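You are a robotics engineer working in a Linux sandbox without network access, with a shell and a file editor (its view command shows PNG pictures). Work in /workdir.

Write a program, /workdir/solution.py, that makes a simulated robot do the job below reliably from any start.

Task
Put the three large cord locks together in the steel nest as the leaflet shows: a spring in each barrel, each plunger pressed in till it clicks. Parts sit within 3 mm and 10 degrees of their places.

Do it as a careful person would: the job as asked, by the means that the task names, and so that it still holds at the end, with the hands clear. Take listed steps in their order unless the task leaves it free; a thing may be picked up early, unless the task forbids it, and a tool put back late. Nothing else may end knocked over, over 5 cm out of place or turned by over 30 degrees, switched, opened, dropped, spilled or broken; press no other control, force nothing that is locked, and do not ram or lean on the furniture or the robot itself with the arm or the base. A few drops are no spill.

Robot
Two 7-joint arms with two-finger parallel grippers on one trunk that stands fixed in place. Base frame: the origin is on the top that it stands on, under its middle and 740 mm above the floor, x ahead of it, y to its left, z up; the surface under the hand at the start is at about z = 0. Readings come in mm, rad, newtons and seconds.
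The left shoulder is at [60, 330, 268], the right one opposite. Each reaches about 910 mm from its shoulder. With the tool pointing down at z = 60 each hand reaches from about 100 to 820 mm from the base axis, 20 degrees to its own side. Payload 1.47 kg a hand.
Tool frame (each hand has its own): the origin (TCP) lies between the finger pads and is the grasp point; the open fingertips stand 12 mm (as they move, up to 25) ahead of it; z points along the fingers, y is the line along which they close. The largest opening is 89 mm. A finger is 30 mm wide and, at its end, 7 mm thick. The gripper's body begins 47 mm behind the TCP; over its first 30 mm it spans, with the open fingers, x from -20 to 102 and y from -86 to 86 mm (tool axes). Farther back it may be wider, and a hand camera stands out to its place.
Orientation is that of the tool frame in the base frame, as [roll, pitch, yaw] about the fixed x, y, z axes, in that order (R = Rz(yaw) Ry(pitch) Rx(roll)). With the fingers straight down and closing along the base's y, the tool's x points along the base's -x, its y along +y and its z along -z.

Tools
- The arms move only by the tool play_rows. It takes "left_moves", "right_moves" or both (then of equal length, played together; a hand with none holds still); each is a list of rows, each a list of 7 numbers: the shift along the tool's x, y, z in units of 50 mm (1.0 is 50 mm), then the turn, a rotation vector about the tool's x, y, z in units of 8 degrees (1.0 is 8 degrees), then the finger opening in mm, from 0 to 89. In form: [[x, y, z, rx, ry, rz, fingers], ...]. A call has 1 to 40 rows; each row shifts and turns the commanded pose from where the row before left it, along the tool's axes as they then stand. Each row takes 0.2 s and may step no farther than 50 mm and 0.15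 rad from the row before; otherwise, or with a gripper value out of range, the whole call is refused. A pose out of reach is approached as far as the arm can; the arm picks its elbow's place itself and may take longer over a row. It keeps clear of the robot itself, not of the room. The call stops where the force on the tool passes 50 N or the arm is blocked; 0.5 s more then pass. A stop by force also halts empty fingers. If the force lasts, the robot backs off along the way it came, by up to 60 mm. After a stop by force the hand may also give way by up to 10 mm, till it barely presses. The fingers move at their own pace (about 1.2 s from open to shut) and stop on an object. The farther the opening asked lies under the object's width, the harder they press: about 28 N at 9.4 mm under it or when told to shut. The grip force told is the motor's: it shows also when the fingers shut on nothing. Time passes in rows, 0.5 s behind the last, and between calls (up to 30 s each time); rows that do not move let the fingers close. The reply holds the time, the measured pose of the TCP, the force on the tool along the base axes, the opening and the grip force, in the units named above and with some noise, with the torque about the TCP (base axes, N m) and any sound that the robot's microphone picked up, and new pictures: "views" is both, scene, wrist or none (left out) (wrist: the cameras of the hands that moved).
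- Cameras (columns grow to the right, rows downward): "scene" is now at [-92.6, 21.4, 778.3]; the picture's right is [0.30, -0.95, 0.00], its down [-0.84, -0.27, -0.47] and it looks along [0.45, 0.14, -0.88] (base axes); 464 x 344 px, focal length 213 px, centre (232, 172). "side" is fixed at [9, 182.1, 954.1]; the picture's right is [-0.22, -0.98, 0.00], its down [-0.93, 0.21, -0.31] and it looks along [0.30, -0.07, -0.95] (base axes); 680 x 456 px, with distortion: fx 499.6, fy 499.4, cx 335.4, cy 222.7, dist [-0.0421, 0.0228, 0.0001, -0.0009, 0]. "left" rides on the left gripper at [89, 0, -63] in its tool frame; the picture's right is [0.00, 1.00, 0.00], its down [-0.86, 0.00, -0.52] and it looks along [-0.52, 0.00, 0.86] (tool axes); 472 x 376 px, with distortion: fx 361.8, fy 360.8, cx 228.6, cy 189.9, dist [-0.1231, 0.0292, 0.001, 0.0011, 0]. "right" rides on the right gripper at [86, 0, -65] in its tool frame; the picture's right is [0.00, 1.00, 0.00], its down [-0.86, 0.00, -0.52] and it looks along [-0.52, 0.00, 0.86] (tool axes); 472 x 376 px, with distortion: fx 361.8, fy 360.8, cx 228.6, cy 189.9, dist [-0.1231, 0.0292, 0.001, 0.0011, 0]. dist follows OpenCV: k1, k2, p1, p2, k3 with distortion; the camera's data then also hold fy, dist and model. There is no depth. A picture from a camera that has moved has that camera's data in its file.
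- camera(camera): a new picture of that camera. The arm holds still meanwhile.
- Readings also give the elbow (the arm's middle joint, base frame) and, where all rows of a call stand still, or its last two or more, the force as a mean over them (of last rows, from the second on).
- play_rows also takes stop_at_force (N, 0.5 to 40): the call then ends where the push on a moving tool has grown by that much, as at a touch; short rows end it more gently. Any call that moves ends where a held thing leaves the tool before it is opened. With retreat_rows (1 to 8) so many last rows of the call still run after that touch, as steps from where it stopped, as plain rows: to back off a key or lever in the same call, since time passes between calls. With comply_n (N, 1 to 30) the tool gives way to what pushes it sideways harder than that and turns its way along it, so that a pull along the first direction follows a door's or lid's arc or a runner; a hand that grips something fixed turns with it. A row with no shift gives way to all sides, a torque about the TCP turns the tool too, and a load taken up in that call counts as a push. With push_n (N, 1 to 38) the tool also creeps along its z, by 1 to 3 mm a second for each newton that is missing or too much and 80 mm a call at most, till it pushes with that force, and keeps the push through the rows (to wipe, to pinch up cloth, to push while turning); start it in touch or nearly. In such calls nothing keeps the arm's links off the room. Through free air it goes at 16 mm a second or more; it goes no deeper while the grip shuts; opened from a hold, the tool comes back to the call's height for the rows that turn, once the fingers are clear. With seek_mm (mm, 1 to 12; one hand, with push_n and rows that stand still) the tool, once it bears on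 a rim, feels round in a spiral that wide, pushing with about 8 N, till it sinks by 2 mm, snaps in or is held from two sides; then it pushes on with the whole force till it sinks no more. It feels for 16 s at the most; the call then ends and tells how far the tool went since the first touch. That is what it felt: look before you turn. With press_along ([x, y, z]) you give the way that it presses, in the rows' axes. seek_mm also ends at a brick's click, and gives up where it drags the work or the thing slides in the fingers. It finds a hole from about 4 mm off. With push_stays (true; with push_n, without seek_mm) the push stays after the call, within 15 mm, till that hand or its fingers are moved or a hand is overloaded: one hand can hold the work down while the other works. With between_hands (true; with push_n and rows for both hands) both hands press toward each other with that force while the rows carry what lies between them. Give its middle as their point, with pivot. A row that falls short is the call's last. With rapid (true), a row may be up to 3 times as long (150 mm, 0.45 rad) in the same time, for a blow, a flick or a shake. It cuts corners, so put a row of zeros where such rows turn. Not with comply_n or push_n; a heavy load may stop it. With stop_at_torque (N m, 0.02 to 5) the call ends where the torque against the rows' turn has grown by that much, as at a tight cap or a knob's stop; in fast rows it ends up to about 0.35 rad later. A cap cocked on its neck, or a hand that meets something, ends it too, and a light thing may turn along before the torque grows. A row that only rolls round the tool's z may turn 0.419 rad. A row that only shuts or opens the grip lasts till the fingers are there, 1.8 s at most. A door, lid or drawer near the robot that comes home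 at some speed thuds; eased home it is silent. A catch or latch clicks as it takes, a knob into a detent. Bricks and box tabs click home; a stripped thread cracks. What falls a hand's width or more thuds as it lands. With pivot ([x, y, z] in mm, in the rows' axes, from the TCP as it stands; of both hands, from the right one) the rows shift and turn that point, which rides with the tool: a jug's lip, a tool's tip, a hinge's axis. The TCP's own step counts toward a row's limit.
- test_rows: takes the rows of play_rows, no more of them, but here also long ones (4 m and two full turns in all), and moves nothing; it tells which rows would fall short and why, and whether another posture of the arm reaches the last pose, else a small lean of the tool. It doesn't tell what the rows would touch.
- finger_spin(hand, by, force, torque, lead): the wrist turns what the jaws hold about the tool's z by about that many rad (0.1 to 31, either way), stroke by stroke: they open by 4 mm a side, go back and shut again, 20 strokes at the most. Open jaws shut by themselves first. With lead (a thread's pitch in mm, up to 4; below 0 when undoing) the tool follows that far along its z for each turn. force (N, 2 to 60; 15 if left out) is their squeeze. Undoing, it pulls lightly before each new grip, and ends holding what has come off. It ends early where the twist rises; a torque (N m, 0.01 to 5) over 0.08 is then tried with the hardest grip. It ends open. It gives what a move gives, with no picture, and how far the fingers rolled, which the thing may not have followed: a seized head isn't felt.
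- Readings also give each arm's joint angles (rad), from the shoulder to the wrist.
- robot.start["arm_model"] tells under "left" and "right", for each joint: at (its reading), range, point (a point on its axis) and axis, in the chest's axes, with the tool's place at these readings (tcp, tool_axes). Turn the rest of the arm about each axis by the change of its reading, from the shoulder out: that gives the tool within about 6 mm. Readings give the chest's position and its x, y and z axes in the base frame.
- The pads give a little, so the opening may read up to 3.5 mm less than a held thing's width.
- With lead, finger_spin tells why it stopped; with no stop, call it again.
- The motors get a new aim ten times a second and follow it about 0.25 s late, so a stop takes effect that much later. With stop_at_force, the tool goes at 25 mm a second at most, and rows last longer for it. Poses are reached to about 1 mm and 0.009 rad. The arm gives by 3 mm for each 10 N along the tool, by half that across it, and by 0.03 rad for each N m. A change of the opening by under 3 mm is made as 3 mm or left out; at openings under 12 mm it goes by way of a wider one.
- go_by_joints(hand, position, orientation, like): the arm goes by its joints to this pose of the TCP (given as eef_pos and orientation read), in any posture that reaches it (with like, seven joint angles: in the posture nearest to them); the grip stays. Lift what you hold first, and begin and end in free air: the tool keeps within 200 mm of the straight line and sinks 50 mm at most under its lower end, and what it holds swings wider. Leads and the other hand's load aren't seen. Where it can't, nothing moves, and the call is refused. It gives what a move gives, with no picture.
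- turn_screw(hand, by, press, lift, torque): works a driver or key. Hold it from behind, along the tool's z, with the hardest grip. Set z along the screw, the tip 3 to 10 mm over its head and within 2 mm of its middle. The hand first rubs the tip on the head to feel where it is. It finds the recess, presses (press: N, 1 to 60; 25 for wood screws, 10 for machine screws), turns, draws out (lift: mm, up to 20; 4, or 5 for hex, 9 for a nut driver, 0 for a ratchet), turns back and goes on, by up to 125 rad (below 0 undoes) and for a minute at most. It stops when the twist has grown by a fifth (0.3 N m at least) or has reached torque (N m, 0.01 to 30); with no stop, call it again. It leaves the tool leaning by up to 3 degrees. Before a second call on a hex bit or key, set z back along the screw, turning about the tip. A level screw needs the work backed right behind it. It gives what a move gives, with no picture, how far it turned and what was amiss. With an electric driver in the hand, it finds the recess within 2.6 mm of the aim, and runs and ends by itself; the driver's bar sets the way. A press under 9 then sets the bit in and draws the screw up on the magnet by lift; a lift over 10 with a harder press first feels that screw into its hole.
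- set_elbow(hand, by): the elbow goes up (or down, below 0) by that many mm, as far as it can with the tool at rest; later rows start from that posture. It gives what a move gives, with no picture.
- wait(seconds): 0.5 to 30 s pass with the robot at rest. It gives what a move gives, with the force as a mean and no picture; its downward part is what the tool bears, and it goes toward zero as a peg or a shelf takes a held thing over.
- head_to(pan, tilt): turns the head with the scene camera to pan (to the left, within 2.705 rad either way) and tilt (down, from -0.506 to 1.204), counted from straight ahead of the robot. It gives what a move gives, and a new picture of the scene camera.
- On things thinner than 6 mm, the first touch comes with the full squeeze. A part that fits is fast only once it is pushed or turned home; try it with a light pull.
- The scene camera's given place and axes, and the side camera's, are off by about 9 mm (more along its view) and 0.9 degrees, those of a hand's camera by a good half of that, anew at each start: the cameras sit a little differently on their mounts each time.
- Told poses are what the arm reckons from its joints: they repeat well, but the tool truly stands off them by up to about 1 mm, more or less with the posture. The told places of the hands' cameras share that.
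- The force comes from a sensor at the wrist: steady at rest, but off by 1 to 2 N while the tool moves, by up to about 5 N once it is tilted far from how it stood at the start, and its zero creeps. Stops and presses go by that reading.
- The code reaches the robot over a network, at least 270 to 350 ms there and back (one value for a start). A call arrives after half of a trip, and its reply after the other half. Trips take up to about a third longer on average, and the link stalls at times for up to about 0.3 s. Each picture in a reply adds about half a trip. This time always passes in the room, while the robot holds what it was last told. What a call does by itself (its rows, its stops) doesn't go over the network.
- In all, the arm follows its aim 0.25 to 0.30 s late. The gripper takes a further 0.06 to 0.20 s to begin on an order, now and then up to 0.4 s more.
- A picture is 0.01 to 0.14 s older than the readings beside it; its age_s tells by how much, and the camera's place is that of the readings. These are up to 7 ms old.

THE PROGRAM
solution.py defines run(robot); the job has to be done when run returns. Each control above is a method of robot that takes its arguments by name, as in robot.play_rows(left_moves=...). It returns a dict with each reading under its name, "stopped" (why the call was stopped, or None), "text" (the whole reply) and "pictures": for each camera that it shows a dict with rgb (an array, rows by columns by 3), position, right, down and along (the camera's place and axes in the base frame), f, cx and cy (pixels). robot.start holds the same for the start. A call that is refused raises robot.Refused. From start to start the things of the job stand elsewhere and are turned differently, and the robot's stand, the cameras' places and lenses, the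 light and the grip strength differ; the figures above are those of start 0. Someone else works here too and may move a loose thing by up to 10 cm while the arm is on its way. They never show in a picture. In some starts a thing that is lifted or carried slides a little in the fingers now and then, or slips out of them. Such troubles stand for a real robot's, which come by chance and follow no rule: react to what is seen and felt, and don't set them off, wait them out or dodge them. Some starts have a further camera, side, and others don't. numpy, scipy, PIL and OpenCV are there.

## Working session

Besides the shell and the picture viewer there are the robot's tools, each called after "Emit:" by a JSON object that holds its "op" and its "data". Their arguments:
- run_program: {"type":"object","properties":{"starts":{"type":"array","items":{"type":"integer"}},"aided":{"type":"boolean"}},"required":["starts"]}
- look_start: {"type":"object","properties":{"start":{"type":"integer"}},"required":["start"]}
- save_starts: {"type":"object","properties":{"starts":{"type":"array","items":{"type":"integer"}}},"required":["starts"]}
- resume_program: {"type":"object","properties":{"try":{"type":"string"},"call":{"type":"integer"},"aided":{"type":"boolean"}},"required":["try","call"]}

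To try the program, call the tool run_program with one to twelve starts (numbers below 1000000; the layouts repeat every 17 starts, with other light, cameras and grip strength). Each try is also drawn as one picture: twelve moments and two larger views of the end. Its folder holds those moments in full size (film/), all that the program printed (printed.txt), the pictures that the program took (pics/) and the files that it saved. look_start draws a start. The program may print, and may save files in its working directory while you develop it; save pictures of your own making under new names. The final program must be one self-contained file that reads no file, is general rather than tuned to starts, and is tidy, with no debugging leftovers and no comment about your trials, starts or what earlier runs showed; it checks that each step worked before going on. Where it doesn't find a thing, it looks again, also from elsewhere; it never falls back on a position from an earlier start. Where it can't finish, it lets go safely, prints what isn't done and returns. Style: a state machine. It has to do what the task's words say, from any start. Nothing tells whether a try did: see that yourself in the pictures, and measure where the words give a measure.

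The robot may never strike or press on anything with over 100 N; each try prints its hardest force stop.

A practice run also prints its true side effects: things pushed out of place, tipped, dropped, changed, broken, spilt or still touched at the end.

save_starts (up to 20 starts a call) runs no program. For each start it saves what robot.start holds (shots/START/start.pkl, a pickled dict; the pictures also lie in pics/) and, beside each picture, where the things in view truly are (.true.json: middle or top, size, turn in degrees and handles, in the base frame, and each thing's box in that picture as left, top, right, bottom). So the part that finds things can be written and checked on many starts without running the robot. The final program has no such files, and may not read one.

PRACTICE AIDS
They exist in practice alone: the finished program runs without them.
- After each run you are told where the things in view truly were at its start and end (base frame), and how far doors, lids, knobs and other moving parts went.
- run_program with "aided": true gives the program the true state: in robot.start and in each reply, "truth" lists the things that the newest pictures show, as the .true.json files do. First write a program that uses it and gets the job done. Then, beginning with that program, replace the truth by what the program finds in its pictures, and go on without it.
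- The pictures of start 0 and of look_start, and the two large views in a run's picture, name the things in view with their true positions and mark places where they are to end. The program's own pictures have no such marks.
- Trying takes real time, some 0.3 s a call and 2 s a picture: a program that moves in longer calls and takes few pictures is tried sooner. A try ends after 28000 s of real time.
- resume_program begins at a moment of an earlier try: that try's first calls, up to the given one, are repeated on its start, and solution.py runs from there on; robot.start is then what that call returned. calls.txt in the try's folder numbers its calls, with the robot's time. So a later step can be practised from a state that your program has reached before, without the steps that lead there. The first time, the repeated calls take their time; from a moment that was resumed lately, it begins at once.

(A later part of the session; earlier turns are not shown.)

```bash
cd /workdir && cat src/30_view.py src/40_find.py
```

```text
# ---------------------------------------------------------------- pictures and outline fitting

class View:
    """One picture with its lens. `told` is the camera's given pose and `pose` the corrected one."""

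    def __init__(self, picture, hand=None):
        self.rgb = np.asarray(picture["rgb"], np.float32)
        axes = np.array([picture["right"], picture["down"], picture["along"]], float).T
        self.told = frame(Rotation.from_matrix(axes).as_matrix(), picture["position"])
        self.focal = np.array([picture["f"], picture.get("fy", picture["f"])], float)
        self.centre = np.array([picture["cx"], picture["cy"]], float)
        self.distortion = np.array(picture.get("dist", np.zeros(5)), float)
        self.size = np.array(self.rgb.shape[1::-1])
        self.hand = hand
        self.opening = hand.opening if hand else None
        self.robot_solids, self.load_solids = [], []

    @property
    def pose(self):
        return self.told @ self.hand.correction if self.hand else self.told

    @property
    def tool(self):
        return self.told @ inv(self.hand.mount)

    def pixels(self, seen):
        """Pixels of points given in the camera's frame."""
        x, y = seen[..., 0] / seen[..., 2], seen[..., 1] / seen[..., 2]
        k1, k2, p1, p2, k3 = self.distortion
        r = x * x + y * y
        gain = 1 + r * (k1 + r * (k2 + r * k3))
        bent = [x * gain + 2 * p1 * x * y + p2 * (r + 2 * x * x), y * gain + p1 * (r + 2 * y * y) + 2 * p2 * x * y]
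        return np.stack(bent, -1) * self.focal + self.centre

    def project(self, points):
        """Pixels of points in the base frame; those far out of view land at (-100, -100)."""
        seen = apply(inv(self.pose), points)
        ahead = seen[..., 2:] > np.maximum(norm(seen[..., :2])[..., None] / 1.8, 5)
        return np.where(ahead, self.pixels(np.where(ahead, seen, 1.0)), -100.0)

    def shows(self, points, border=5):
        uv = self.project(points)
        return ((uv > border) & (uv < self.size - 1 - border)).all(-1)

    def on_level(self, uv, z):
        """Where the rays through these pixels meet the level z."""
        uv = np.asarray(uv, float)
        ray = np.concatenate([(uv - self.centre) / self.focal, np.ones_like(uv[..., :1])], -1)
        for _ in range(8):
            ray[..., :2] += (uv - self.pixels(ray)) / self.focal
        ray, eye = ray @ self.pose[:3, :3].T, self.pose[:3, 3]
        return eye + ray * (z - eye[2]) / np.minimum(ray[..., 2:], -0.02)

    def sample(self, image, points, outside=0.0):
        uv = self.project(points).astype(np.float32)
        flat = uv if uv.ndim == 3 else uv.reshape(1, -1, 2)
        values = cv2.remap(image.astype(np.float32), flat, None, cv2.INTER_LINEAR, borderValue=outside)
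        return values.reshape(uv.shape[:-1] + image.shape[2:])

    def mask(self, solids, grow=0):
        """The pixels that convex solids in the base frame cover."""
        mask = np.zeros(self.rgb.shape[:2], np.uint8)
        for solid in solids:
            seen = apply(inv(self.pose), solid)
            if seen[:, 2].max() < 10:
                continue
            seen[:, 2] = np.maximum(seen[:, 2], 10)
            polygon = hull_of(seen)[1] / HULL_SCALE
            t = np.linspace(0, 1, 12, endpoint=False)[:, None]
            rim = (polygon[:, None] * (1 - t) + np.roll(polygon, -1, 0)[:, None] * t).reshape(-1, 2)
            rim = rim / np.maximum(norm(rim)[:, None] / 1.8, 1)
            cv2.fillPoly(mask, [np.round(self.pixels(np.c_[rim, np.ones(len(rim))]) * 8).astype(np.int32)], 1, shift=3)
        if grow:
            mask = cv2.dilate(mask, cv2.getStructuringElement(cv2.MORPH_ELLIPSE, (2 * grow + 1,) * 2))
        return mask > 0

    def finger_solids(self):
        """What of its own gripper a hand's camera sees, in the base frame."""
        if not self.hand:
            return []
        half, tip = self.opening / 2, tip_reach(self.opening)
        roots = [corners((-17, 19), (s * half, s * (half + 45)), (tip - 38, tip - 60)) for s in (1, -1)]
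        return [apply(self.tool, solid) for solid in finger_solids(self.opening) + roots]

    @cached_property
    def tones(self):
        """Logs of blue over green, red over green and green, each less that of the table's wood."""
        r, g, b = np.log(cv2.GaussianBlur(self.rgb, (0, 0), 0.7) + 8).transpose(2, 0, 1)
        tones = np.dstack([b - g, r - g, g])
        wood = (b - g < -0.45) & (r - g > 0)
        return tones - (np.median(tones[wood], 0) if wood.mean() > 0.02 else np.float32([-0.7, 0.17, 5.0]))


HULL_SCALE = 360.0


def hull_of(seen):
    """Indices and undistorted picture places of the corners of a solid's outline."""
    flat = (seen[:, :2] / seen[:, 2:] * HULL_SCALE).astype(np.float32)
    order = cv2.convexHull(flat, returnPoints=False).ravel()
    return order, flat[order]


def depth_inside(polygon, points):
    edge = unit(np.roll(polygon, -1, 0) - polygon)
    return ((points[:, None] - polygon) * edge[:, ::-1] * [-1, 1]).sum(2).min(1)


def outline(view, solids, blockers):
    """Marks along the visible outline of convex solids: two corner indices, the share between, pixel and normal."""
    if min(solid[:, 2].min() for solid in solids) < 5:
        return [np.zeros(0)] * 5
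    hulls = [hull_of(solid) for solid in solids]
    covers = [hull_of(solid)[1] for solid in blockers if solid[:, 2].min() > 5]
    marks, first = [], 0
    for k, (order, polygon) in enumerate(hulls):
        run = np.r_[0, np.cumsum(norm(np.roll(polygon, -1, 0) - polygon))]
        count = int(np.clip(run[-1] / 2.5, 12, 400))
        at = (np.arange(count) + 0.5) * run[-1] / count
        edge = np.searchsorted(run, at) - 1
        i, j = order[edge], order[(edge + 1) % len(order)]
        a, b = solids[k][i], solids[k][j]
        share = (at - run[edge]) / (run[edge + 1] - run[edge])
        share = (share * a[:, 2] / (share * a[:, 2] + (1 - share) * b[:, 2]))[:, None]
        seen = a + share * (b - a)
        flat, uv = seen[:, :2] / seen[:, 2:] * HULL_SCALE, view.pixels(seen)
        normal = unit(view.pixels(seen + 0.01 * (b - a)) - uv)[:, ::-1] * [1, -1]
        keep = ((uv > 4) & (uv < view.size - 5)).all(1) & (norm(flat) < 1.2 * HULL_SCALE)
        for other, (_, polygon) in enumerate(hulls):
            if other != k:
                keep &= depth_inside(polygon, flat) < -1.5
        for polygon in covers:
            keep &= depth_inside(polygon, flat) < -3
        marks.append([v[keep] for v in (i + first, j + first, share, uv, normal)])
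        first += len(solids[k])
    return [np.concatenate(v) for v in zip(*marks)]


def find_edges(cue, uv, normal, reach):
    """For each mark, how far out along its normal the cue drops, and by how much."""
    t = np.arange(-reach - 2.0, reach + 2.01, 0.5)
    line, side = uv[:, None] + t[:, None] * normal[:, None], (normal[:, ::-1] * [1, -1])[:, None]
    profile = np.mean([cv2.remap(cue, (line + s * side).astype(np.float32), None, cv2.INTER_CUBIC,
                                 borderMode=cv2.BORDER_REPLICATE) for s in (-1, 0, 1)], 0)
    drop, t = (profile[:, :-4] + profile[:, 1:-3] - profile[:, 3:-1] - profile[:, 4:]) / 2, t[2:-2]
    inner = drop[:, 1:-1]
    peaks = inner * ((inner >= drop[:, :-2]) & (inner >= drop[:, 2:]) & (inner > 0))
    best, rows = np.argmax(peaks * np.exp(-(t[1:-1] / reach) ** 2), 1), np.arange(len(uv))
    before, peak, after = (drop[rows, best + k] for k in range(3))
    fine = np.clip(0.5 * (after - before) / np.maximum(2 * peak - before - after, 1e-6), -1, 1)
    return t[best + 1] + 0.5 * fine, peaks[rows, best]


class Sight:
    """An outline to look for: `solids` and `blockers` map the fit's parameters to solids in the camera's frame.

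    The cue is a grey picture, or the weights on red, green and blue that make one, in which the thing is bright.
    """

    def __init__(self, view, cue, solids, blockers=lambda x: (), weight=1.0, contrast=8.0):
        self.view, self.solids, self.blockers = view, solids, blockers
        self.cue = np.float32(cue) if np.ndim(cue) == 2 else view.rgb @ np.float32(cue)
        self.weight, self.contrast = weight, contrast
        self.marks = self.hits = 0

    @property
    def match(self):
        return self.hits / max(self.marks, 1)


def fit(sights, guess, spread, reaches):
    """The parameters that lay the outlines on the pictures' edges, with `spread` as the guess's uncertainty."""
    guess, spread = np.array(guess, float), np.array(spread, float)
    x, nudges = guess.copy(), np.diag(np.minimum(spread / 100, 1e-3))
    for reach in reaches:
        found = []
        for sight in sights:
            i, j, share, uv, normal = outline(sight.view, sight.solids(x), sight.blockers(x))
            sight.marks, sight.hits = len(uv), 0
            if len(uv):
                offset, drop = find_edges(sight.cue, uv, normal, reach)
                trust = sight.weight * np.clip(drop / sight.contrast - 0.5, 0, 1)
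                sight.hits = int(((np.abs(offset) < 1) & (trust > 0)).sum())
                found.append((sight, i, j, share, uv + offset[:, None] * normal, normal, trust))
        if not found:
            break

        def misses(x):
            each = []
            for sight, i, j, share, uv, normal, _ in found:
                v = np.vstack(sight.solids(x))
                each.append(((sight.view.pixels(v[i] + share * (v[j] - v[i])) - uv) * normal).sum(1))
            return np.concatenate(each)

        miss, trust = misses(x), np.concatenate([f[-1] for f in found])
        jacobian = np.stack([(misses(x + nudge) - miss) / nudge.sum() for nudge in nudges], 1)
        step = np.zeros(len(x))
        for scale in np.geomspace(reach, max(0.6, reach / 5), 6):
            weight = trust / (1 + ((miss + jacobian @ step) / scale) ** 2) ** 2
            step = -np.linalg.solve(jacobian.T @ (weight[:, None] * jacobian) + np.diag(spread ** -2),
                                    jacobian.T @ (weight * miss) + (x - guess) / spread ** 2)
        x = x + step
    return x


# ---------------------------------------------------------------- finding things

CLOSE_LOOK = 260.0    # from this near, a part's openings show


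def ramp(values, middle, width):
    return np.clip((values - middle) / width, -1, 1)


def grid(origin, reach, step, z):
    """Points on a level square round a pose: rows run along its y and columns along its x."""
    x, y = np.meshgrid(*[np.arange(-reach, reach + 0.1, step)] * 2)
    return apply(origin, np.dstack([x, y, np.full_like(x, z)]))


def greyness(view):
    """+1 for steel or paper, -1 for wood and 0 where the robot hides the table."""
    grey = ramp(view.tones[..., 0] - 1.5 * view.tones[..., 1], 0.5, 0.3)
    return grey * ~view.mask(view.robot_solids + view.finger_solids(), 3 if view.hand else 1)


def find_oblong(views, origin, reach, step, z, inner, outer, yaws):
    """The best places for a grey oblong (x and y ranges) that has wood round it as far as `outer`, with scores."""
    points = grid(origin, reach, step, z)
    layers = np.array([view.sample(greyness(view), points) for view in views])
    plan = (layers.sum(0) / np.maximum((layers != 0).sum(0), 1)).astype(np.float32)
    best, best_yaw = np.full(plan.shape, -1.0), np.zeros(plan.shape)
    for yaw in yaws:
        x, y, _ = np.moveaxis(grid(planar(0, 0, -yaw), step * math.ceil(np.abs(outer).max() / step + 4), step, 0), 2, 0)
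        inside, near = ((x > xs[0]) & (x < xs[1]) & (y > ys[0]) & (y < ys[1]) for xs, ys in (inner, outer))
        ring = near & ~inside
        score = cv2.filter2D(plan, -1, (inside / inside.sum() - ring / ring.sum()) / 2, borderType=cv2.BORDER_CONSTANT)
        best_yaw[score > best] = yaw
        best = np.maximum(best, score)
    found = []
    for _ in range(3):
        cell = np.unravel_index(best.argmax(), best.shape)
        found.append((best[cell], planar(*points[cell][:2], yaw_of(origin) + best_yaw[cell])))
        best[norm(points - points[cell]) < 80] = -1
    return found


def find_nest(views, origin, reach, step):
    """Likely poses of the nest, each with its y pointing away from the robot."""
    inner, outer = ((centred(NEST_LENGTH + more), centred(NEST_WIDTH + more)) for more in (0, 36))
    found = find_oblong(views, origin, reach, step, NEST_TOP, inner, outer, np.radians(np.arange(0, 180, 4)))
    return [(score, pose if pose[:3, 1] @ pose[:3, 3] > 0 else pose @ planar(0, 0, np.pi)) for score, pose in found]


def table_extent(views, nest):
    """How far the wood is seen to reach from the nest: to the left, to the right and to the back."""
    step, reach = 10, 1100
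    points = grid(nest, reach, step, 0)
    wood, other = (np.sum([sign * view.sample(greyness(view), points) > 0.6 for view in views], 0) for sign in (-1, 1))
    _, labels, stats, _ = cv2.connectedComponentsWithStats(
        cv2.morphologyEx((wood > other).astype(np.uint8), cv2.MORPH_OPEN, np.ones((3, 3), np.uint8)))
    middle = reach // step
    table = np.isin(labels, [k for k in np.unique(labels[middle - 35:middle + 35, middle - 45:middle + 45]) if k])
    columns, rows = (np.nonzero(table.sum(axis) >= 6)[0] * step - reach for axis in (0, 1))
    return columns.min(), columns.max(), rows.max()


def fit_leaflet(views, nest):
    """The pose of the leaflet's front foot behind the nest, or None."""
    inner, outer = (centred(LEAFLET_WIDTH), (0, 20)), (centred(LEAFLET_WIDTH + 120), (-20, 20))
    score, rough = find_oblong(views, nest @ shift(y=170), 450, 3, 0, inner, outer, np.radians(np.arange(-30, 31, 2)))[0]
    panel = corners(centred(LEAFLET_WIDTH), [0], [0, 150]) @ rot_x(-LEAFLET_LEAN).T
    sights = [Sight(view, CUE_STEEL, lambda x, view=view: [apply(inv(view.pose) @ rough @ planar(*x), panel)],
                    lambda x, view=view: [apply(inv(view.pose), solid) for solid in view.finger_solids()])
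              for view in views]
    fine = fit(sights, np.zeros(3), (15, 5, 0.04), (12, 8, 4, 2))
    return rough @ planar(*fine) if score > 0.45 else None


def fit_rack(view, rack, brown, blockers):
    """A rack's box with its sides laid on the picture's edges, if enough of them show."""
    to_camera, (length, width, height) = inv(view.pose), rack.half

    def box(x):
        return Box(rack.pose @ planar(0, 0, x[4]), (-length - x[0], length + x[1]), (-width - x[2], width + x[3]),
                   (-height, height), 0.6)

    hidden = [apply(to_camera, solid) for solid in blockers]
    sight = Sight(view, 60 * brown, lambda x: [apply(to_camera, box(x).corners)], lambda x: hidden)
    x = fit([sight], np.zeros(5), (2, 2, 2, 2, 0.01), (10, 6, 3, 2))
    return box(x) if sight.hits > 40 and sight.match > 0.5 else rack


def part_sights(view, shape, pose, parameters, blockers, behind=()):
    """A part's outline and then those of its openings that face the camera; `pose` maps parameters to its pose.

    The outline is left out where it runs in front of the solids `behind`, against which it would show badly.
    """
    to_camera = inv(view.pose)
    hidden, dark = ([apply(to_camera, solid) for solid in solids] for solids in (blockers, behind))
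    sights = [Sight(view, shape.cue, lambda x: shape.at(to_camera @ pose(x)), lambda x: hidden + dark)]
    eye = apply(inv(pose(np.zeros(parameters))), view.pose[:3, 3])
    rims = [rim for rim, facing in shape.openings if unit(eye - rim.mean(0)) @ facing > 0.3]
    if rims and norm(eye) < CLOSE_LOOK:
        sights.append(Sight(view, CUE_HOLLOW, lambda x: [apply(to_camera @ pose(x), rim) for rim in rims],
                            lambda x: hidden, weight=2.0, contrast=6.0))
    return sights


def settle(view, part, blockers):
    """Lay a resting part's outlines on the picture's edges; gives the part and how much of each was found."""
    rest = part.shape.rests[part.rest]
    sights = part_sights(view, part.shape, lambda x: part.spot @ planar(*x) @ rest, 3, blockers)
    distance = norm(view.pose[:3, 3] - part.middle)
    wide = 1.5 + 400 / distance
    x = fit(sights, np.zeros(3), (3, 3, 0.3), (wide, 0.7 * wide, 2, 1.5))
    return replace(part, spot=part.spot @ planar(*x), seen_from=distance), [sight.match for sight in sights]


def right_way_round(view, barrel, blockers):
    """A barrel's outline is the same from both ends; its openings tell which end is the mouth."""
    if barrel.lying:
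        other = replace(barrel, spot=barrel.spot @ planar(0, 0, np.pi))
    else:
        other = replace(barrel, rest="inverted")
    (first, found), (second, rival) = settle(view, barrel, blockers), settle(view, other, blockers)
    return second if sum(rival[1:]) > sum(found[1:]) + 0.15 * (not barrel.lying) else first


def guesses(shapes, close):
    """The ways that such parts may rest, with weights for the usual ones. Rare ones count only from close by."""
    weights = {BARREL: {"upright": 1.0, "flat": 0.95, "edge": 0.95}, SPRING: {"upright": 1.0, "flat": 0.93},
               PLUNGER: {"flat": 1.0, "edge": 0.95, "inverted": 0.88, "upright": 0.85}}
    for shape in shapes:
        for rest, weight in weights[shape].items():
            if weight < 0.9 and not close:
                continue
            span = 360 if shape is PLUNGER and rest in ("flat", "edge") else 180
            for yaw in range(0, 1 if (shape, rest) == (SPRING, "upright") else span, 15):
                yield shape, rest, rad(yaw), weight


def identify(view, evidence, blob, shapes, floor, blockers):
    """The resting part that best explains a blob. Evidence is +1 on parts, -1 on bare table and 0 where hidden."""
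    rows, columns = np.nonzero(blob)
    centre, slack = np.array([columns.mean(), rows.mean()]), 4 + int(0.3 * max(np.ptp(rows), np.ptp(columns)))
    pad = 200 + slack
    padded = np.pad(evidence * ((evidence < 0) | blob), pad).astype(np.float32)
    best = {}
    for shape, rest, yaw, weight in guesses(shapes, norm(view.on_level(centre, 7) - view.pose[:3, 3]) < CLOSE_LOOK):
        level = Part(shape, rest, shift(z=floor)).middle[2]
        part = Part(shape, rest, planar(*view.on_level(centre, level)[:2], yaw, floor))
        mask = view.mask(part.solids).astype(np.uint8)
        x, y, w, h = cv2.boundingRect(mask)
        if w:
            window = padded[y + 200:y + h + pad + slack, x + 200:x + w + pad + slack]
            scores = cv2.matchTemplate(window, mask[y:y + h, x:x + w].astype(np.float32), cv2.TM_CCORR)
            _, score, _, offset = cv2.minMaxLoc(scores)
            if score * weight > best.get((shape, rest), (0,))[0]:
                spot = planar(*view.on_level(centre + offset - slack, level)[:2], yaw, floor)
                best[shape, rest] = score * weight, weight, replace(part, spot=spot)
    top, results = max((score for score, _, _ in best.values()), default=0), []
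    for score, weight, part in best.values():
        if score > 0.8 * top:
            part, (match, *_) = settle(view, part, blockers)
            cover = padded[pad:-pad, pad:-pad][view.mask(part.solids)]
            hits, misses = cover.clip(0, 1).sum(), -cover.clip(-1, 0).sum()
            results.append((weight * (hits / (evidence[blob].sum() + misses) + 0.3 * match),
                            hits / max(hits + misses, 1), (hits + misses) / max(len(cover), 1), part))
    _, filled, visible, part = max(results, key=lambda result: result[0], default=(0, 0, 0, None))
    if part and part.shape is BARREL and part.seen_from < CLOSE_LOOK:
        part = right_way_round(view, part, blockers)
    return filled, visible, part
```

```bash
cd /workdir && cat src/50_bench.py src/60_hand.py src/65_measure.py
```

```text
# ---------------------------------------------------------------- what is known of the bench

class Bench:
    """The room, the nest with what is in it, the racks, the leaflet and the loose parts."""
    PLAN_REACH, PLAN_STEP = 600, 2

    def __init__(self, nest, extent):
        self.nest, self.extent, self.plan_origin = nest, extent, nest
        self.leaflet, self.racks, self.loose = None, [], []
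        self.puzzles = []             # places where something showed that was not made out
        self.rack_plan = np.zeros((2 * self.PLAN_REACH // self.PLAN_STEP + 1,) * 2, np.uint8)
        self.crowded = set()          # the pockets in which a loose spring may stand
        self.stacks = [{}, {}, {}]    # for each pocket: shape -> pose in the nest's frame

    def pocket(self, index, z=POCKET_FLOOR):
        return self.nest @ shift((index - 1) * POCKET_PITCH, 0, z)

    def fitted(self):
        """Shape and pose of each part that shows in the nest."""
        return [(shape, self.nest @ pose) for stack in self.stacks for shape, pose in stack.items() if shape is not SPRING]

    def nest_boxes(self):
        return ([Box(self.nest, centred(NEST_LENGTH), centred(NEST_WIDTH), (0, NEST_TOP), 0.5)]
                + [shape.box(pose, 0.5) for shape, pose in self.fitted()])

    def blocks(self):
        return [self.nest_boxes()[0], *self.racks]

    def dark_solids(self):
        """What a dark part shows badly against: the pockets and the other parts."""
        return [*(apply(self.pocket(index, NEST_TOP), POCKET_RIM) for index in range(3)),
                *(solid for shape, pose in self.fitted() for solid in shape.at(pose)),
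                *(solid for part in self.loose for solid in part.solids)]

    def boxes(self, without=None):
        """All obstacles. The table stands in a corner, with walls behind it and at its right end."""
        _, right, back = self.extent
        wide, high = centred(3000), (0, 2000)
        boxes = [TABLE, *TRUNK, Box(self.nest, (right, right + 500), wide, high, 20),
                 Box(self.nest, wide, (back, back + 500), high, 20)]
        if self.leaflet is None:
            return boxes + [Box(self.nest, centred(800), (90, back), (0, LEAFLET_HEIGHT), 10)]
        return (boxes + leaflet_panels(self.leaflet) + self.racks + self.nest_boxes()
                + [part.shape.box(part.pose) for part in self.loose if part is not without])

    def on_table(self, points, border=25):
        x, y, _ = np.moveaxis(apply(inv(self.nest), points), -1, 0)
        left, right, back = self.extent
        return (x > left + border) & (x < right - border) & (np.abs(y) < back - border)

    def covers(self, view):
        """The solids that may hide loose parts in a picture and whose own colours mean nothing."""
        panels = [box.corners for box in leaflet_panels(self.leaflet)]
        return [*view.finger_solids(), *view.robot_solids, *view.load_solids, np.vstack(panels),
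                *(solid for shape, pose in self.fitted() for solid in shape.at(pose))]

    def update_racks(self, view, hidden, covers):
        brown = cv2.GaussianBlur(view.tones[..., 0] + 3 * view.tones[..., 1], (0, 0), 1)
        votes = np.where(brown > 0.3, 1.0, -1.0) * ~(hidden | (view.tones[..., 0] > 0.65))
        foot, top = (grid(self.plan_origin, self.PLAN_REACH, self.PLAN_STEP, z) for z in (2, RACK_TOP - 2))
        near = self.on_table(foot) & (norm(foot - view.pose[:3, 3]) < 1.8 * view.pose[2, 3])
        both = np.minimum(view.sample(votes, foot), view.sample(votes, top)) * near
        self.rack_plan[both > 0.5], self.rack_plan[both < -0.5] = 1, 0
        clean = cv2.morphologyEx(self.rack_plan, cv2.MORPH_CLOSE, np.ones((3, 3), np.uint8))
        clean = cv2.morphologyEx(clean, cv2.MORPH_OPEN, np.ones((7, 7), np.uint8))
        known, self.racks = self.racks, []
        for contour in cv2.findContours(clean, cv2.RETR_EXTERNAL, cv2.CHAIN_APPROX_SIMPLE)[0]:
            centre, size, angle = cv2.minAreaRect(contour * self.PLAN_STEP - self.PLAN_REACH)
            if size[0] * size[1] < 900:
                continue
            rack = Box(self.plan_origin @ planar(*centre, rad(angle)), centred(size[0]), centred(size[1]), (0, RACK_TOP), 3.5)
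            for old in known:
                if old.margin < rack.margin and norm(old.corners[:, None] - rack.corners).min(0).max() < 7:
                    rack = old
            if norm(rack.corners - view.pose[:3, 3]).min() < CLOSE_LOOK:
                rack = fit_rack(view, rack, brown, [*covers, *(solid for part in self.loose for solid in part.solids)])
            self.racks.append(rack)

    def evidence(self, view, hidden):
        """+1 where a picture shows a loose part, -1 on bare table and 0 where it cannot tell."""
        blue, red, _ = view.tones.transpose(2, 0, 1)
        wood = (blue < 0.25).astype(np.float32)
        level = cv2.blur(blue * wood, (61, 61)) / (cv2.blur(wood, (61, 61)) + 1e-3)
        evidence = ramp(blue - level, 0.28, 0.12)
        racks = view.mask([rack.grown(rack.margin) for rack in self.racks], 2)
        evidence = np.where(racks, ramp(blue - red, 0.72, 0.15), evidence)
        nest = view.mask([self.blocks()[0].grown(0.7)], 3)
        evidence = np.where(nest, ramp(blue - red, 1.25, 0.15).clip(0), evidence)
        coarse = cv2.resize(np.dstack(np.meshgrid(*map(np.arange, view.size))).astype(np.float32), (60, 48))
        ground = view.on_level(coarse, 0)
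        near = self.on_table(ground) & (norm(ground - view.pose[:3, 3]) < 2.2 * view.pose[2, 3])
        evidence *= ~hidden * cv2.resize(near.astype(np.uint8), tuple(view.size))
        return np.where(ndimage.binary_fill_holes(evidence > 0) & (evidence < 0.5), 0.5, evidence)

    def floor_under(self, view, pixel):
        """The level of the block or the table on which a thing seen at this pixel rests."""
        tops = [(2 * block.half[2], block) for block in self.blocks()]
        return max((top for top, block in tops if block.spans(view.on_level(pixel, top + 2), 1)), default=0.0)

    def scan(self, view):
        """Bring the racks and loose parts up to date with a picture."""
        measure_nest(view, self)
        covers = self.covers(view)
        hidden = view.mask(covers, 4)
        nest = self.blocks()[0].grown(1.5)
        self.update_racks(view, hidden | view.mask([nest], 3), [*covers, nest])
        evidence = self.evidence(view, hidden)
        plastic = view.tones[..., 0] - view.tones[..., 1] - 0.3 * view.tones[..., 2] > 1.75
        open_ground, kept = evidence.copy(), []
        for part in self.loose:
            mask = view.mask(part.solids)
            cover, whole = evidence[mask], view.shows(np.vstack(part.solids), 0).all()
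            if (cover < -0.5).sum() > 0.6 * max(len(cover), 20) and (whole or part.seen_from < 250):
                continue
            clear = whole and (cover != 0).mean() > 0.9
            closer = norm(view.pose[:3, 3] - part.middle) < max(0.9 * part.seen_from, 190)
            kept.append(part)
            if not (clear and closer) and (cover < -0.5).sum() < 0.25 * max(len(cover), 20):
                open_ground[view.mask(part.solids, 4)] = 0
        self.loose = kept
        self.puzzles = [place for place in self.puzzles
                        if not (view.sample(evidence, place[None]) < -0.5 and norm(place - view.pose[:3, 3]) < CLOSE_LOOK)]
        for _ in range(14):
            count, labels, stats, centres = cv2.connectedComponentsWithStats((open_ground > 0).astype(np.uint8))
            ground = view.on_level(centres[1:], 7)
            areas = stats[1:, 4] * (norm(ground - view.pose[:3, 3]) / view.focal[0]) ** 2
            if count == 1 or areas.max() < 12:
                break
            largest = areas.argmax()
            blob, part = labels == largest + 1, None
            shapes = (BARREL, PLUNGER) if plastic[blob].mean() > 0.15 else (SPRING,)
            if 20 < areas.max() < (260 if SPRING in shapes else 2500):
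                floor = self.floor_under(view, centres[largest + 1])
                filled, visible, part = identify(view, open_ground, blob, shapes, floor, covers)
            if part and filled > 0.6 and visible > 0.5:
                self.note(replace(part, seen_from=part.seen_from * (1 if visible > 0.8 else 3)))
                blob &= view.mask(part.solids, 2 + int(600 / part.seen_from))
            elif all(norm(ground[largest] - other.middle) > 30 for other in self.loose):
                self.puzzles.append(ground[largest])
            open_ground[blob] = 0

    def note(self, new):
        """Take a sighting in, unless a better one of the same place is known."""
        reach = 9 if new.shape is SPRING else 22
        same = [old for old in self.loose
                if (old.shape is SPRING) == (new.shape is SPRING) and norm((old.middle - new.middle)[:2]) < reach]
        if any(new.seen_from > max(1.5 * old.seen_from, 330) for old in same):
            return
        self.loose = [old for old in self.loose if old not in same] + [new]


# ---------------------------------------------------------------- moving a hand

LINK_MARGIN, PALM_MARGIN, TRAVEL_MARGIN = 14.0, 4.0, 10.0
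TRAVEL_FLOOR = Box(np.eye(4), centred(4000), centred(4000), (-500, 38), 0)
BALL = 1.1 * unit(np.array([p for p in itertools.product((-1, 0, 1), repeat=3) if any(p)], float))


def tool_spheres(opening, load=None):
    """Spheres round the gripper, and round the part that it holds, in the tool frame."""
    spheres = [PALM_SPHERES + [0, 0, 0, PALM_MARGIN], finger_spheres(round(opening, 1))]
    if load:
        along = np.outer([0.2, 0.5, 0.8], UP) * load.shape.height
        spheres.append(np.c_[apply(load.in_tool, along), np.full(3, load.shape.length / 2 + 1)])
    return np.vstack(spheres)


def raised(pose, height):
    return shift(z=height) @ pose


@dataclass
class Load:
    shape: Shape
    in_tool: np.ndarray
    width: float


class Hand:
    """One arm with its gripper and camera. `readings` is shared by both hands and always holds the newest."""

    def __init__(self, robot, side, readings):
        self.robot, self.side, self.readings = robot, side, readings
        self.arm = Arm(robot.start, side)
        self.aim, self.grip, self.load = self.pose, FULL_OPENING, None
        self.mount = inv(self.pose) @ View(robot.start["pictures"][side]).told
        self.correction, self.calibrated = np.eye(4), False
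        self.other = self.rest_posture = None
        self.idle_force = np.zeros(3)
        self.foot = Box(shift(*self.arm.shoulder[:2]), centred(110), centred(110), (0, 230), 15)

    @property
    def pose(self):
        turn = Rotation.from_euler("xyz", self.readings[self.side + "_orientation"]).as_matrix()
        return frame(turn, self.readings[self.side + "_eef_pos"])

    @property
    def q(self):
        return np.array(self.readings[self.side + "_joint angles"])

    @property
    def opening(self):
        return float(np.clip(self.readings[self.side + "_gripper_width"], 0, FULL_OPENING))

    @property
    def force(self):
        return np.array(self.readings[self.side + "_force"])

    @property
    def spheres(self):
        return tool_spheres(self.opening, self.load)

    def body(self, q):
        """Spheres round the whole arm in a posture, in the base frame."""
        fingers = [(0, y * (self.opening / 2 + 12), z, 30) for y in (-1, 1) for z in (0, -45)]
        return np.column_stack(self.arm.spheres(q, np.vstack([PALM_SPHERES, fingers])))

    # ---- commands

    def call(self, control, **arguments):
        try:
            reply = getattr(self.robot, control)(**arguments)
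        except self.robot.Refused as refusal:
            raise Setback(f"{control} was refused: {refusal}") from refusal
        self.readings.update(reply)
        return reply

    def glide(self, goal, step=35.0, **options):
        """Move the tool along a straight line, `step` mm a row; gives the reply."""
        start = self.aim
        distance, angle = gap_between(start, goal)
        count = max(1, math.ceil(max(distance / step, angle / 0.12)))
        poses = [between(start, goal, k / count) for k in range(count + 1)]
        moves = [inv(a) @ b for a, b in zip(poses, poses[1:])]
        rows = [np.r_[move[:3, 3] / 50, to_rotvec(move[:3, :3]) / rad(8), self.grip].tolist() for move in moves]
        for first in range(0, count, 40):
            reply = self.call("play_rows", **{self.side + "_moves": rows[first:first + 40]}, **options)
            self.aim = poses[min(first + 40, count)]
            if reply["stopped"]:
                share = (self.pose - start)[:3, 3] @ (goal - start)[:3, 3] / max(distance, 1e-3) ** 2
                self.aim = between(start, goal, np.clip(share, 0, 1))
                if gap_between(self.pose, self.aim)[0] > 3:
                    self.aim = self.pose
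                break
        return reply

    def move(self, goal, step=35.0):
        """A glide through free air, which has to arrive."""
        reply = self.glide(goal, step)
        self.check_arrival(goal, reply["stopped"])

    def feel(self, goal, force, step):
        """Glide until the tool meets something; tells whether it did."""
        stopped = self.glide(goal, step, stop_at_force=force)["stopped"]
        if not stopped and self.load:
            self.check_load()
        return bool(stopped)

    def lean(self, depth, spot):
        """Bear down by so much more, steering against the arm's sideways give; gives the reply."""
        aside = 0.5 * (spot - self.pose[:2, 3]) + 0.12 * (self.force - self.idle_force)[:2]
        return self.glide(shift(*np.clip(aside, -1, 1), -depth) @ self.aim)

    def check_arrival(self, goal, stopped):
        distance, angle = gap_between(self.pose, goal)
        if stopped or distance > 4 or angle > 0.05:
            self.aim = self.pose
            self.check_load()
            raise Setback(f"the {self.side} hand did not arrive: {stopped or 'it fell short'}")

    def check_load(self):
        if self.load and self.opening < self.load.width - 4.5:
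            raise Setback(f"the {self.load.shape.name} has slipped out")

    def set_fingers(self, opening):
        if opening != self.grip:
            self.grip = float(opening)
            self.glide(self.aim)

    def swing(self, q):
        goal = self.arm.pose(q)
        reply = self.call("go_by_joints", hand=self.side, position=goal[:3, 3].tolist(), like=q.tolist(),
                          orientation=Rotation.from_matrix(goal[:3, :3]).as_euler("xyz").tolist())
        self.aim = goal
        self.check_arrival(goal, reply["stopped"])

    def look(self):
        view = View(self.call("camera", camera=self.side)["pictures"][self.side], self)
        arms = np.vstack([self.other.body(self.other.q), self.body(self.q)[:13]])
        view.robot_solids = [s[:3] + s[3] * BALL for s in arms] + [box.corners for box in TRUNK]
        view.robot_solids += [apply(shift(*hand.arm.shoulder[:2]), solid) for hand in (self, self.other) for solid in ARM_FOOT]
        if self.load:
            view.load_solids = self.load.shape.at(view.tool @ self.load.in_tool)
        return view

    # ---- planning

    def obstacles(self, boxes, other_posture=None):
        other = self.other.body(self.other.q if other_posture is None else other_posture)
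        return Obstacles([*boxes, self.other.foot], other + [0, 0, 0, 15])

    def link_room(self, q, obstacles):
        """The room that postures leave round the arm's links, and between the gripper and its own arm."""
        centres, radii = self.arm.spheres(q, np.vstack([PALM_SPHERES, (0, 0, -10, 45)]))
        links = len(LINK_SPHERES)
        room = obstacles.room(centres[..., 2:links, :], radii[2:links] + LINK_MARGIN)
        to_self = norm(centres[..., links:, None, :] - centres[..., None, :15, :]) - radii[links:, None] - radii[:15]
        to_foot = Obstacles([self.foot]).room(centres[..., 13:, :], radii[13:])
        return np.minimum(np.minimum(room, to_foot), to_self.min((-1, -2)) - 8)

    def posture_for(self, poses, obstacles):
        """The best posture at the first pose from which the arm can glide through the others, and its cost."""
        q, swivel = self.arm.postures(poses[0])
        cost = self.arm.awkwardness(q, swivel) + 0.15 * np.abs(q - self.q).max(1, initial=0)
        order = np.argsort(cost)[:120]
        q, cost = q[order], cost[order]
        room = self.link_room(q, obstacles) if len(q) else cost
        cost = np.where(room > 0, cost + 0.02 * np.maximum(25 - room, 0), np.inf)
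        for _ in range(3):
            if not np.isfinite(cost).any():
                break
            best = cost.argmin()
            if self.can_glide(q[best], poses[1:], obstacles):
                return q[best], cost[best]
            cost[np.abs(q - q[best]).max(1) < 0.25] = np.inf
        return None, np.inf

    def can_glide(self, q, poses, obstacles):
        for pose in poses:
            path = self.arm.follow(q, pose)
            if path is None or abs(path[-1, 6]) > 2.85 or self.link_room(path, obstacles).min() < 0:
                return False
            q = path[-1]
        return True

    def can_swing(self, a, b, obstacles, for_tool):
        """Whether the straight line between two postures is free; ends that lie near things may be left and met."""
        span = np.abs(b - a).max()
        share = np.linspace(0, 1, 3 + int(span / 0.04))
        path = a + share[:, None] * (b - a)
        centres, radii = self.arm.spheres(path, self.spheres)
        links = len(LINK_SPHERES)
        for room, margin in ((for_tool.room(centres[:, links:], radii[links:]), TRAVEL_MARGIN),
                             (self.link_room(path, obstacles), 0)):
            ease = np.minimum(room[0] + 25 * span * share, room[-1] + 25 * span * (1 - share))
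            if (room < np.minimum(margin, ease - 2)).any():
                return False
        return True

    def swing_in_parts(self, goal):
        """Swing along the straight line in joints, in pieces so short that the tool's way bends little."""
        start = self.q
        places = self.arm.links(start + np.linspace(0, 1, 11)[:, None] * (goal - start))[1][:, 6]
        bend = norm(places - np.linspace(places[0], places[-1], 11)).max()
        sag = min(places[0, 2], places[-1, 2]) - places[:, 2].min()
        if bend > 110 or sag > 25:
            self.swing_in_parts((start + goal) / 2)
            self.swing_in_parts(goal)
        else:
            self.swing(goal)

    def travel(self, goal, boxes):
        """Go to a posture, by way of others where the direct way is not free."""
        start = self.q
        if np.abs(goal - start).max() < 0.02:
            return
        obstacles, for_tool = self.obstacles(boxes), self.obstacles([*boxes, TRAVEL_FLOOR])
        chance, middle = np.random.default_rng(0), (start + goal) / 2
        back = np.eye(7)[1] * -self.arm.sign[1]
        routes = [[], *([middle + lift * back] for lift in (0.12, 0.25, 0.45)),
                  *([start + lift * back, goal + lift * back] for lift in (0.15, 0.3, 0.5, 0.7))]
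        for spread in np.linspace(0.1, 0.8, 150):
            stray = chance.normal(0, spread, 7) * [1, 0.5, 0.6, 0.7, 0.6, 0.7, 0.5] + 0.5 * spread * back
            routes += [[middle + stray], [start + stray, goal + stray]]
        for route in routes:
            if route:
                centres, radii = self.arm.spheres(np.array(route), self.spheres)
                room = np.minimum(for_tool.room(centres[:, len(LINK_SPHERES):], radii[len(LINK_SPHERES):]) - TRAVEL_MARGIN,
                                  self.link_room(np.array(route), obstacles))
                if room.min() < 0 or self.arm.room_to_limits(np.array(route)).min() < 0.15:
                    continue
            stops = [start, *route, goal]
            if all(self.can_swing(a, b, obstacles, for_tool) for a, b in zip(stops, stops[1:])):
                for stop in stops[1:]:
                    self.swing_in_parts(stop)
                return
        raise Setback(f"no free way for the {self.side} arm")

    def viewing_pose(self, point, distance, yaw, tilt):
        """The tool's pose with the camera aimed at a point, `tilt` away from straight down."""
        axis = self.mount[:3, 2]
        turn = tool_turn(yaw, math.atan2(-axis[0], axis[2]) - tilt)
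        return frame(turn, point - turn @ (self.mount[:3, 3] + distance * axis))


def tool_room(pose, spheres, obstacles):
    return obstacles.room(apply(pose, spheres[:, :3]), spheres[:, 3])


# ---------------------------------------------------------------- close measurements

def calibrate(hand, views, nest):
    """Find how the camera truly sits, from the outlines of the fingers and of the nest; gives the nest's pose."""
    sights = []
    for k, view in enumerate(views):
        own = 10 + 4 * k

        def fingers(x, view=view, own=own):
            return [apply(inv(hand.mount @ twist(x)), solid) for solid in finger_solids(view.opening + x[own])]

        def roots(x, view=view):
            return [apply(inv(hand.mount @ twist(x)), corners((-25, 25), (-90, 90), (-50, tip_reach(view.opening) - 34)))]

        def top(x, view=view, own=own):
            pose = shift(*x[own + 1:own + 4]) @ nest @ planar(*x[6:10])
            return [apply(inv(view.told @ twist(x)) @ pose, NEST_RIM)]

        sights += [Sight(view, CUE_DARK, fingers, roots), Sight(view, CUE_STEEL, top, fingers)]
    spread = np.r_[(4,) * 3, (0.01,) * 3, 8, 8, 0.03, 1, (0.3, 0.4, 0.4, 0.4) * len(views)]
    x = fit(sights, np.zeros(len(spread)), spread, (24, 18, 12, 8, 5, 3, 2, 1.5))
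    if min(sight.match for sight in sights) < 0.5:
        raise Setback(f"the {hand.side} camera could not be aligned")
    hand.correction, hand.calibrated = twist(x), True
    return nest @ planar(*x[6:10])


def measure_nest(view, bench):
    """Refresh the nest's pose from a close picture: each posture of an arm sees it a little differently."""
    to_camera = inv(view.pose) @ bench.nest
    hidden = [apply(inv(view.pose), s) for s in bench.covers(view)]
    sight = Sight(view, CUE_STEEL, lambda x: [apply(to_camera @ planar(*x), NEST_RIM)], lambda x: hidden)
    x = fit([sight], np.zeros(4), (0.7, 0.7, 0.004, 0.4), (6, 4, 2, 1.5))
    if sight.hits > 50 and sight.match > 0.5:
        bench.nest = bench.nest @ planar(*x)


def measure_load(view, load, behind):
    """How the held part sits in the fingers, and the share of its outline that was found."""
    pinch = shift(z=tip_reach(load.width) - FINGER_ROUNDING)

    def attempt(slide):
        def in_tool(x):
            return pinch @ twist(x + slide) @ inv(pinch) @ load.in_tool

        sights = part_sights(view, load.shape, lambda x: view.tool @ in_tool(x), 6, view.finger_solids(), behind)
        x = fit(sights, np.zeros(6), (0.5, 0.1, 0.5, 0.01, 0.02, 0.08), (6, 4, 2, 1.5))
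        return in_tool(x), sum(sight.hits for sight in sights) / max(sum(sight.marks for sight in sights), 20)

    return attempt(np.zeros(6))


def measure_seat(view, bench, pocket, shape):
    """How far above its place a part in the nest shows, and the share of its outline that was found."""
    pose = bench.nest @ bench.stacks[pocket][shape]
    rim = (NEST_TOP if shape is BARREL else MOUTH) - POCKET_FLOOR
    sunk = apply(bench.pocket(pocket), prism((21, 16, 0), (21, 16, rim)))
    others = [solid for solid in bench.dark_solids() if norm((solid.mean(0) - pose[:3, 3])[:2]) > 5]
    sights = part_sights(view, shape, lambda x: pose @ twist(x), 6, view.finger_solids(), [sunk, *others])
    x = fit(sights, np.zeros(6), (0.3, 0.3, 3, 0.004, 0.004, 0.03), (8, 5, 3, 2, 1.5))
    return x[2], sum(sight.hits for sight in sights) / max(sum(sight.marks for sight in sights), 15)


def find_ring(view, bench, pocket):
    """How clearly the top coil of a spring shows in a pocket, and where it is from the pocket's middle."""
    step, top = 0.25, bench.pocket(pocket, POCKET_FLOOR + SPRING.height - 0.4)
    points = grid(top, 13, step, 0)
    red, green, blue = np.log(view.rgb + 12).transpose(2, 0, 1)
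    plan = view.sample((green + blue) / 2 - red, points)
    x, y, _ = np.moveaxis(apply(inv(top), points), 2, 0)
    radius, heading = np.hypot(x, y), np.arctan2(y, x)
    ridges = []
    for middle in np.radians(np.arange(0, 360, 45)):
        sector = np.abs(wrap(heading - middle)) < rad(22.5)
        inside, coil, outside = (cv2.filter2D(plan, -1, band / band.sum())
                                 for band in (sector & (np.abs(radius - r) < 0.4) for r in (1.8, 3.4, 5.0)))
        ridges.append(coil - (inside + outside) / 2)
    score = np.mean(np.clip(ridges, -0.1, 0.1), 0) * ((np.abs(x / 7.3) ** 2.5 + np.abs(y / 4.7) ** 2.5) < 1)
    best = np.unravel_index(score.argmax(), score.shape)
    return score[best], np.array([x[best], y[best], 0])
```

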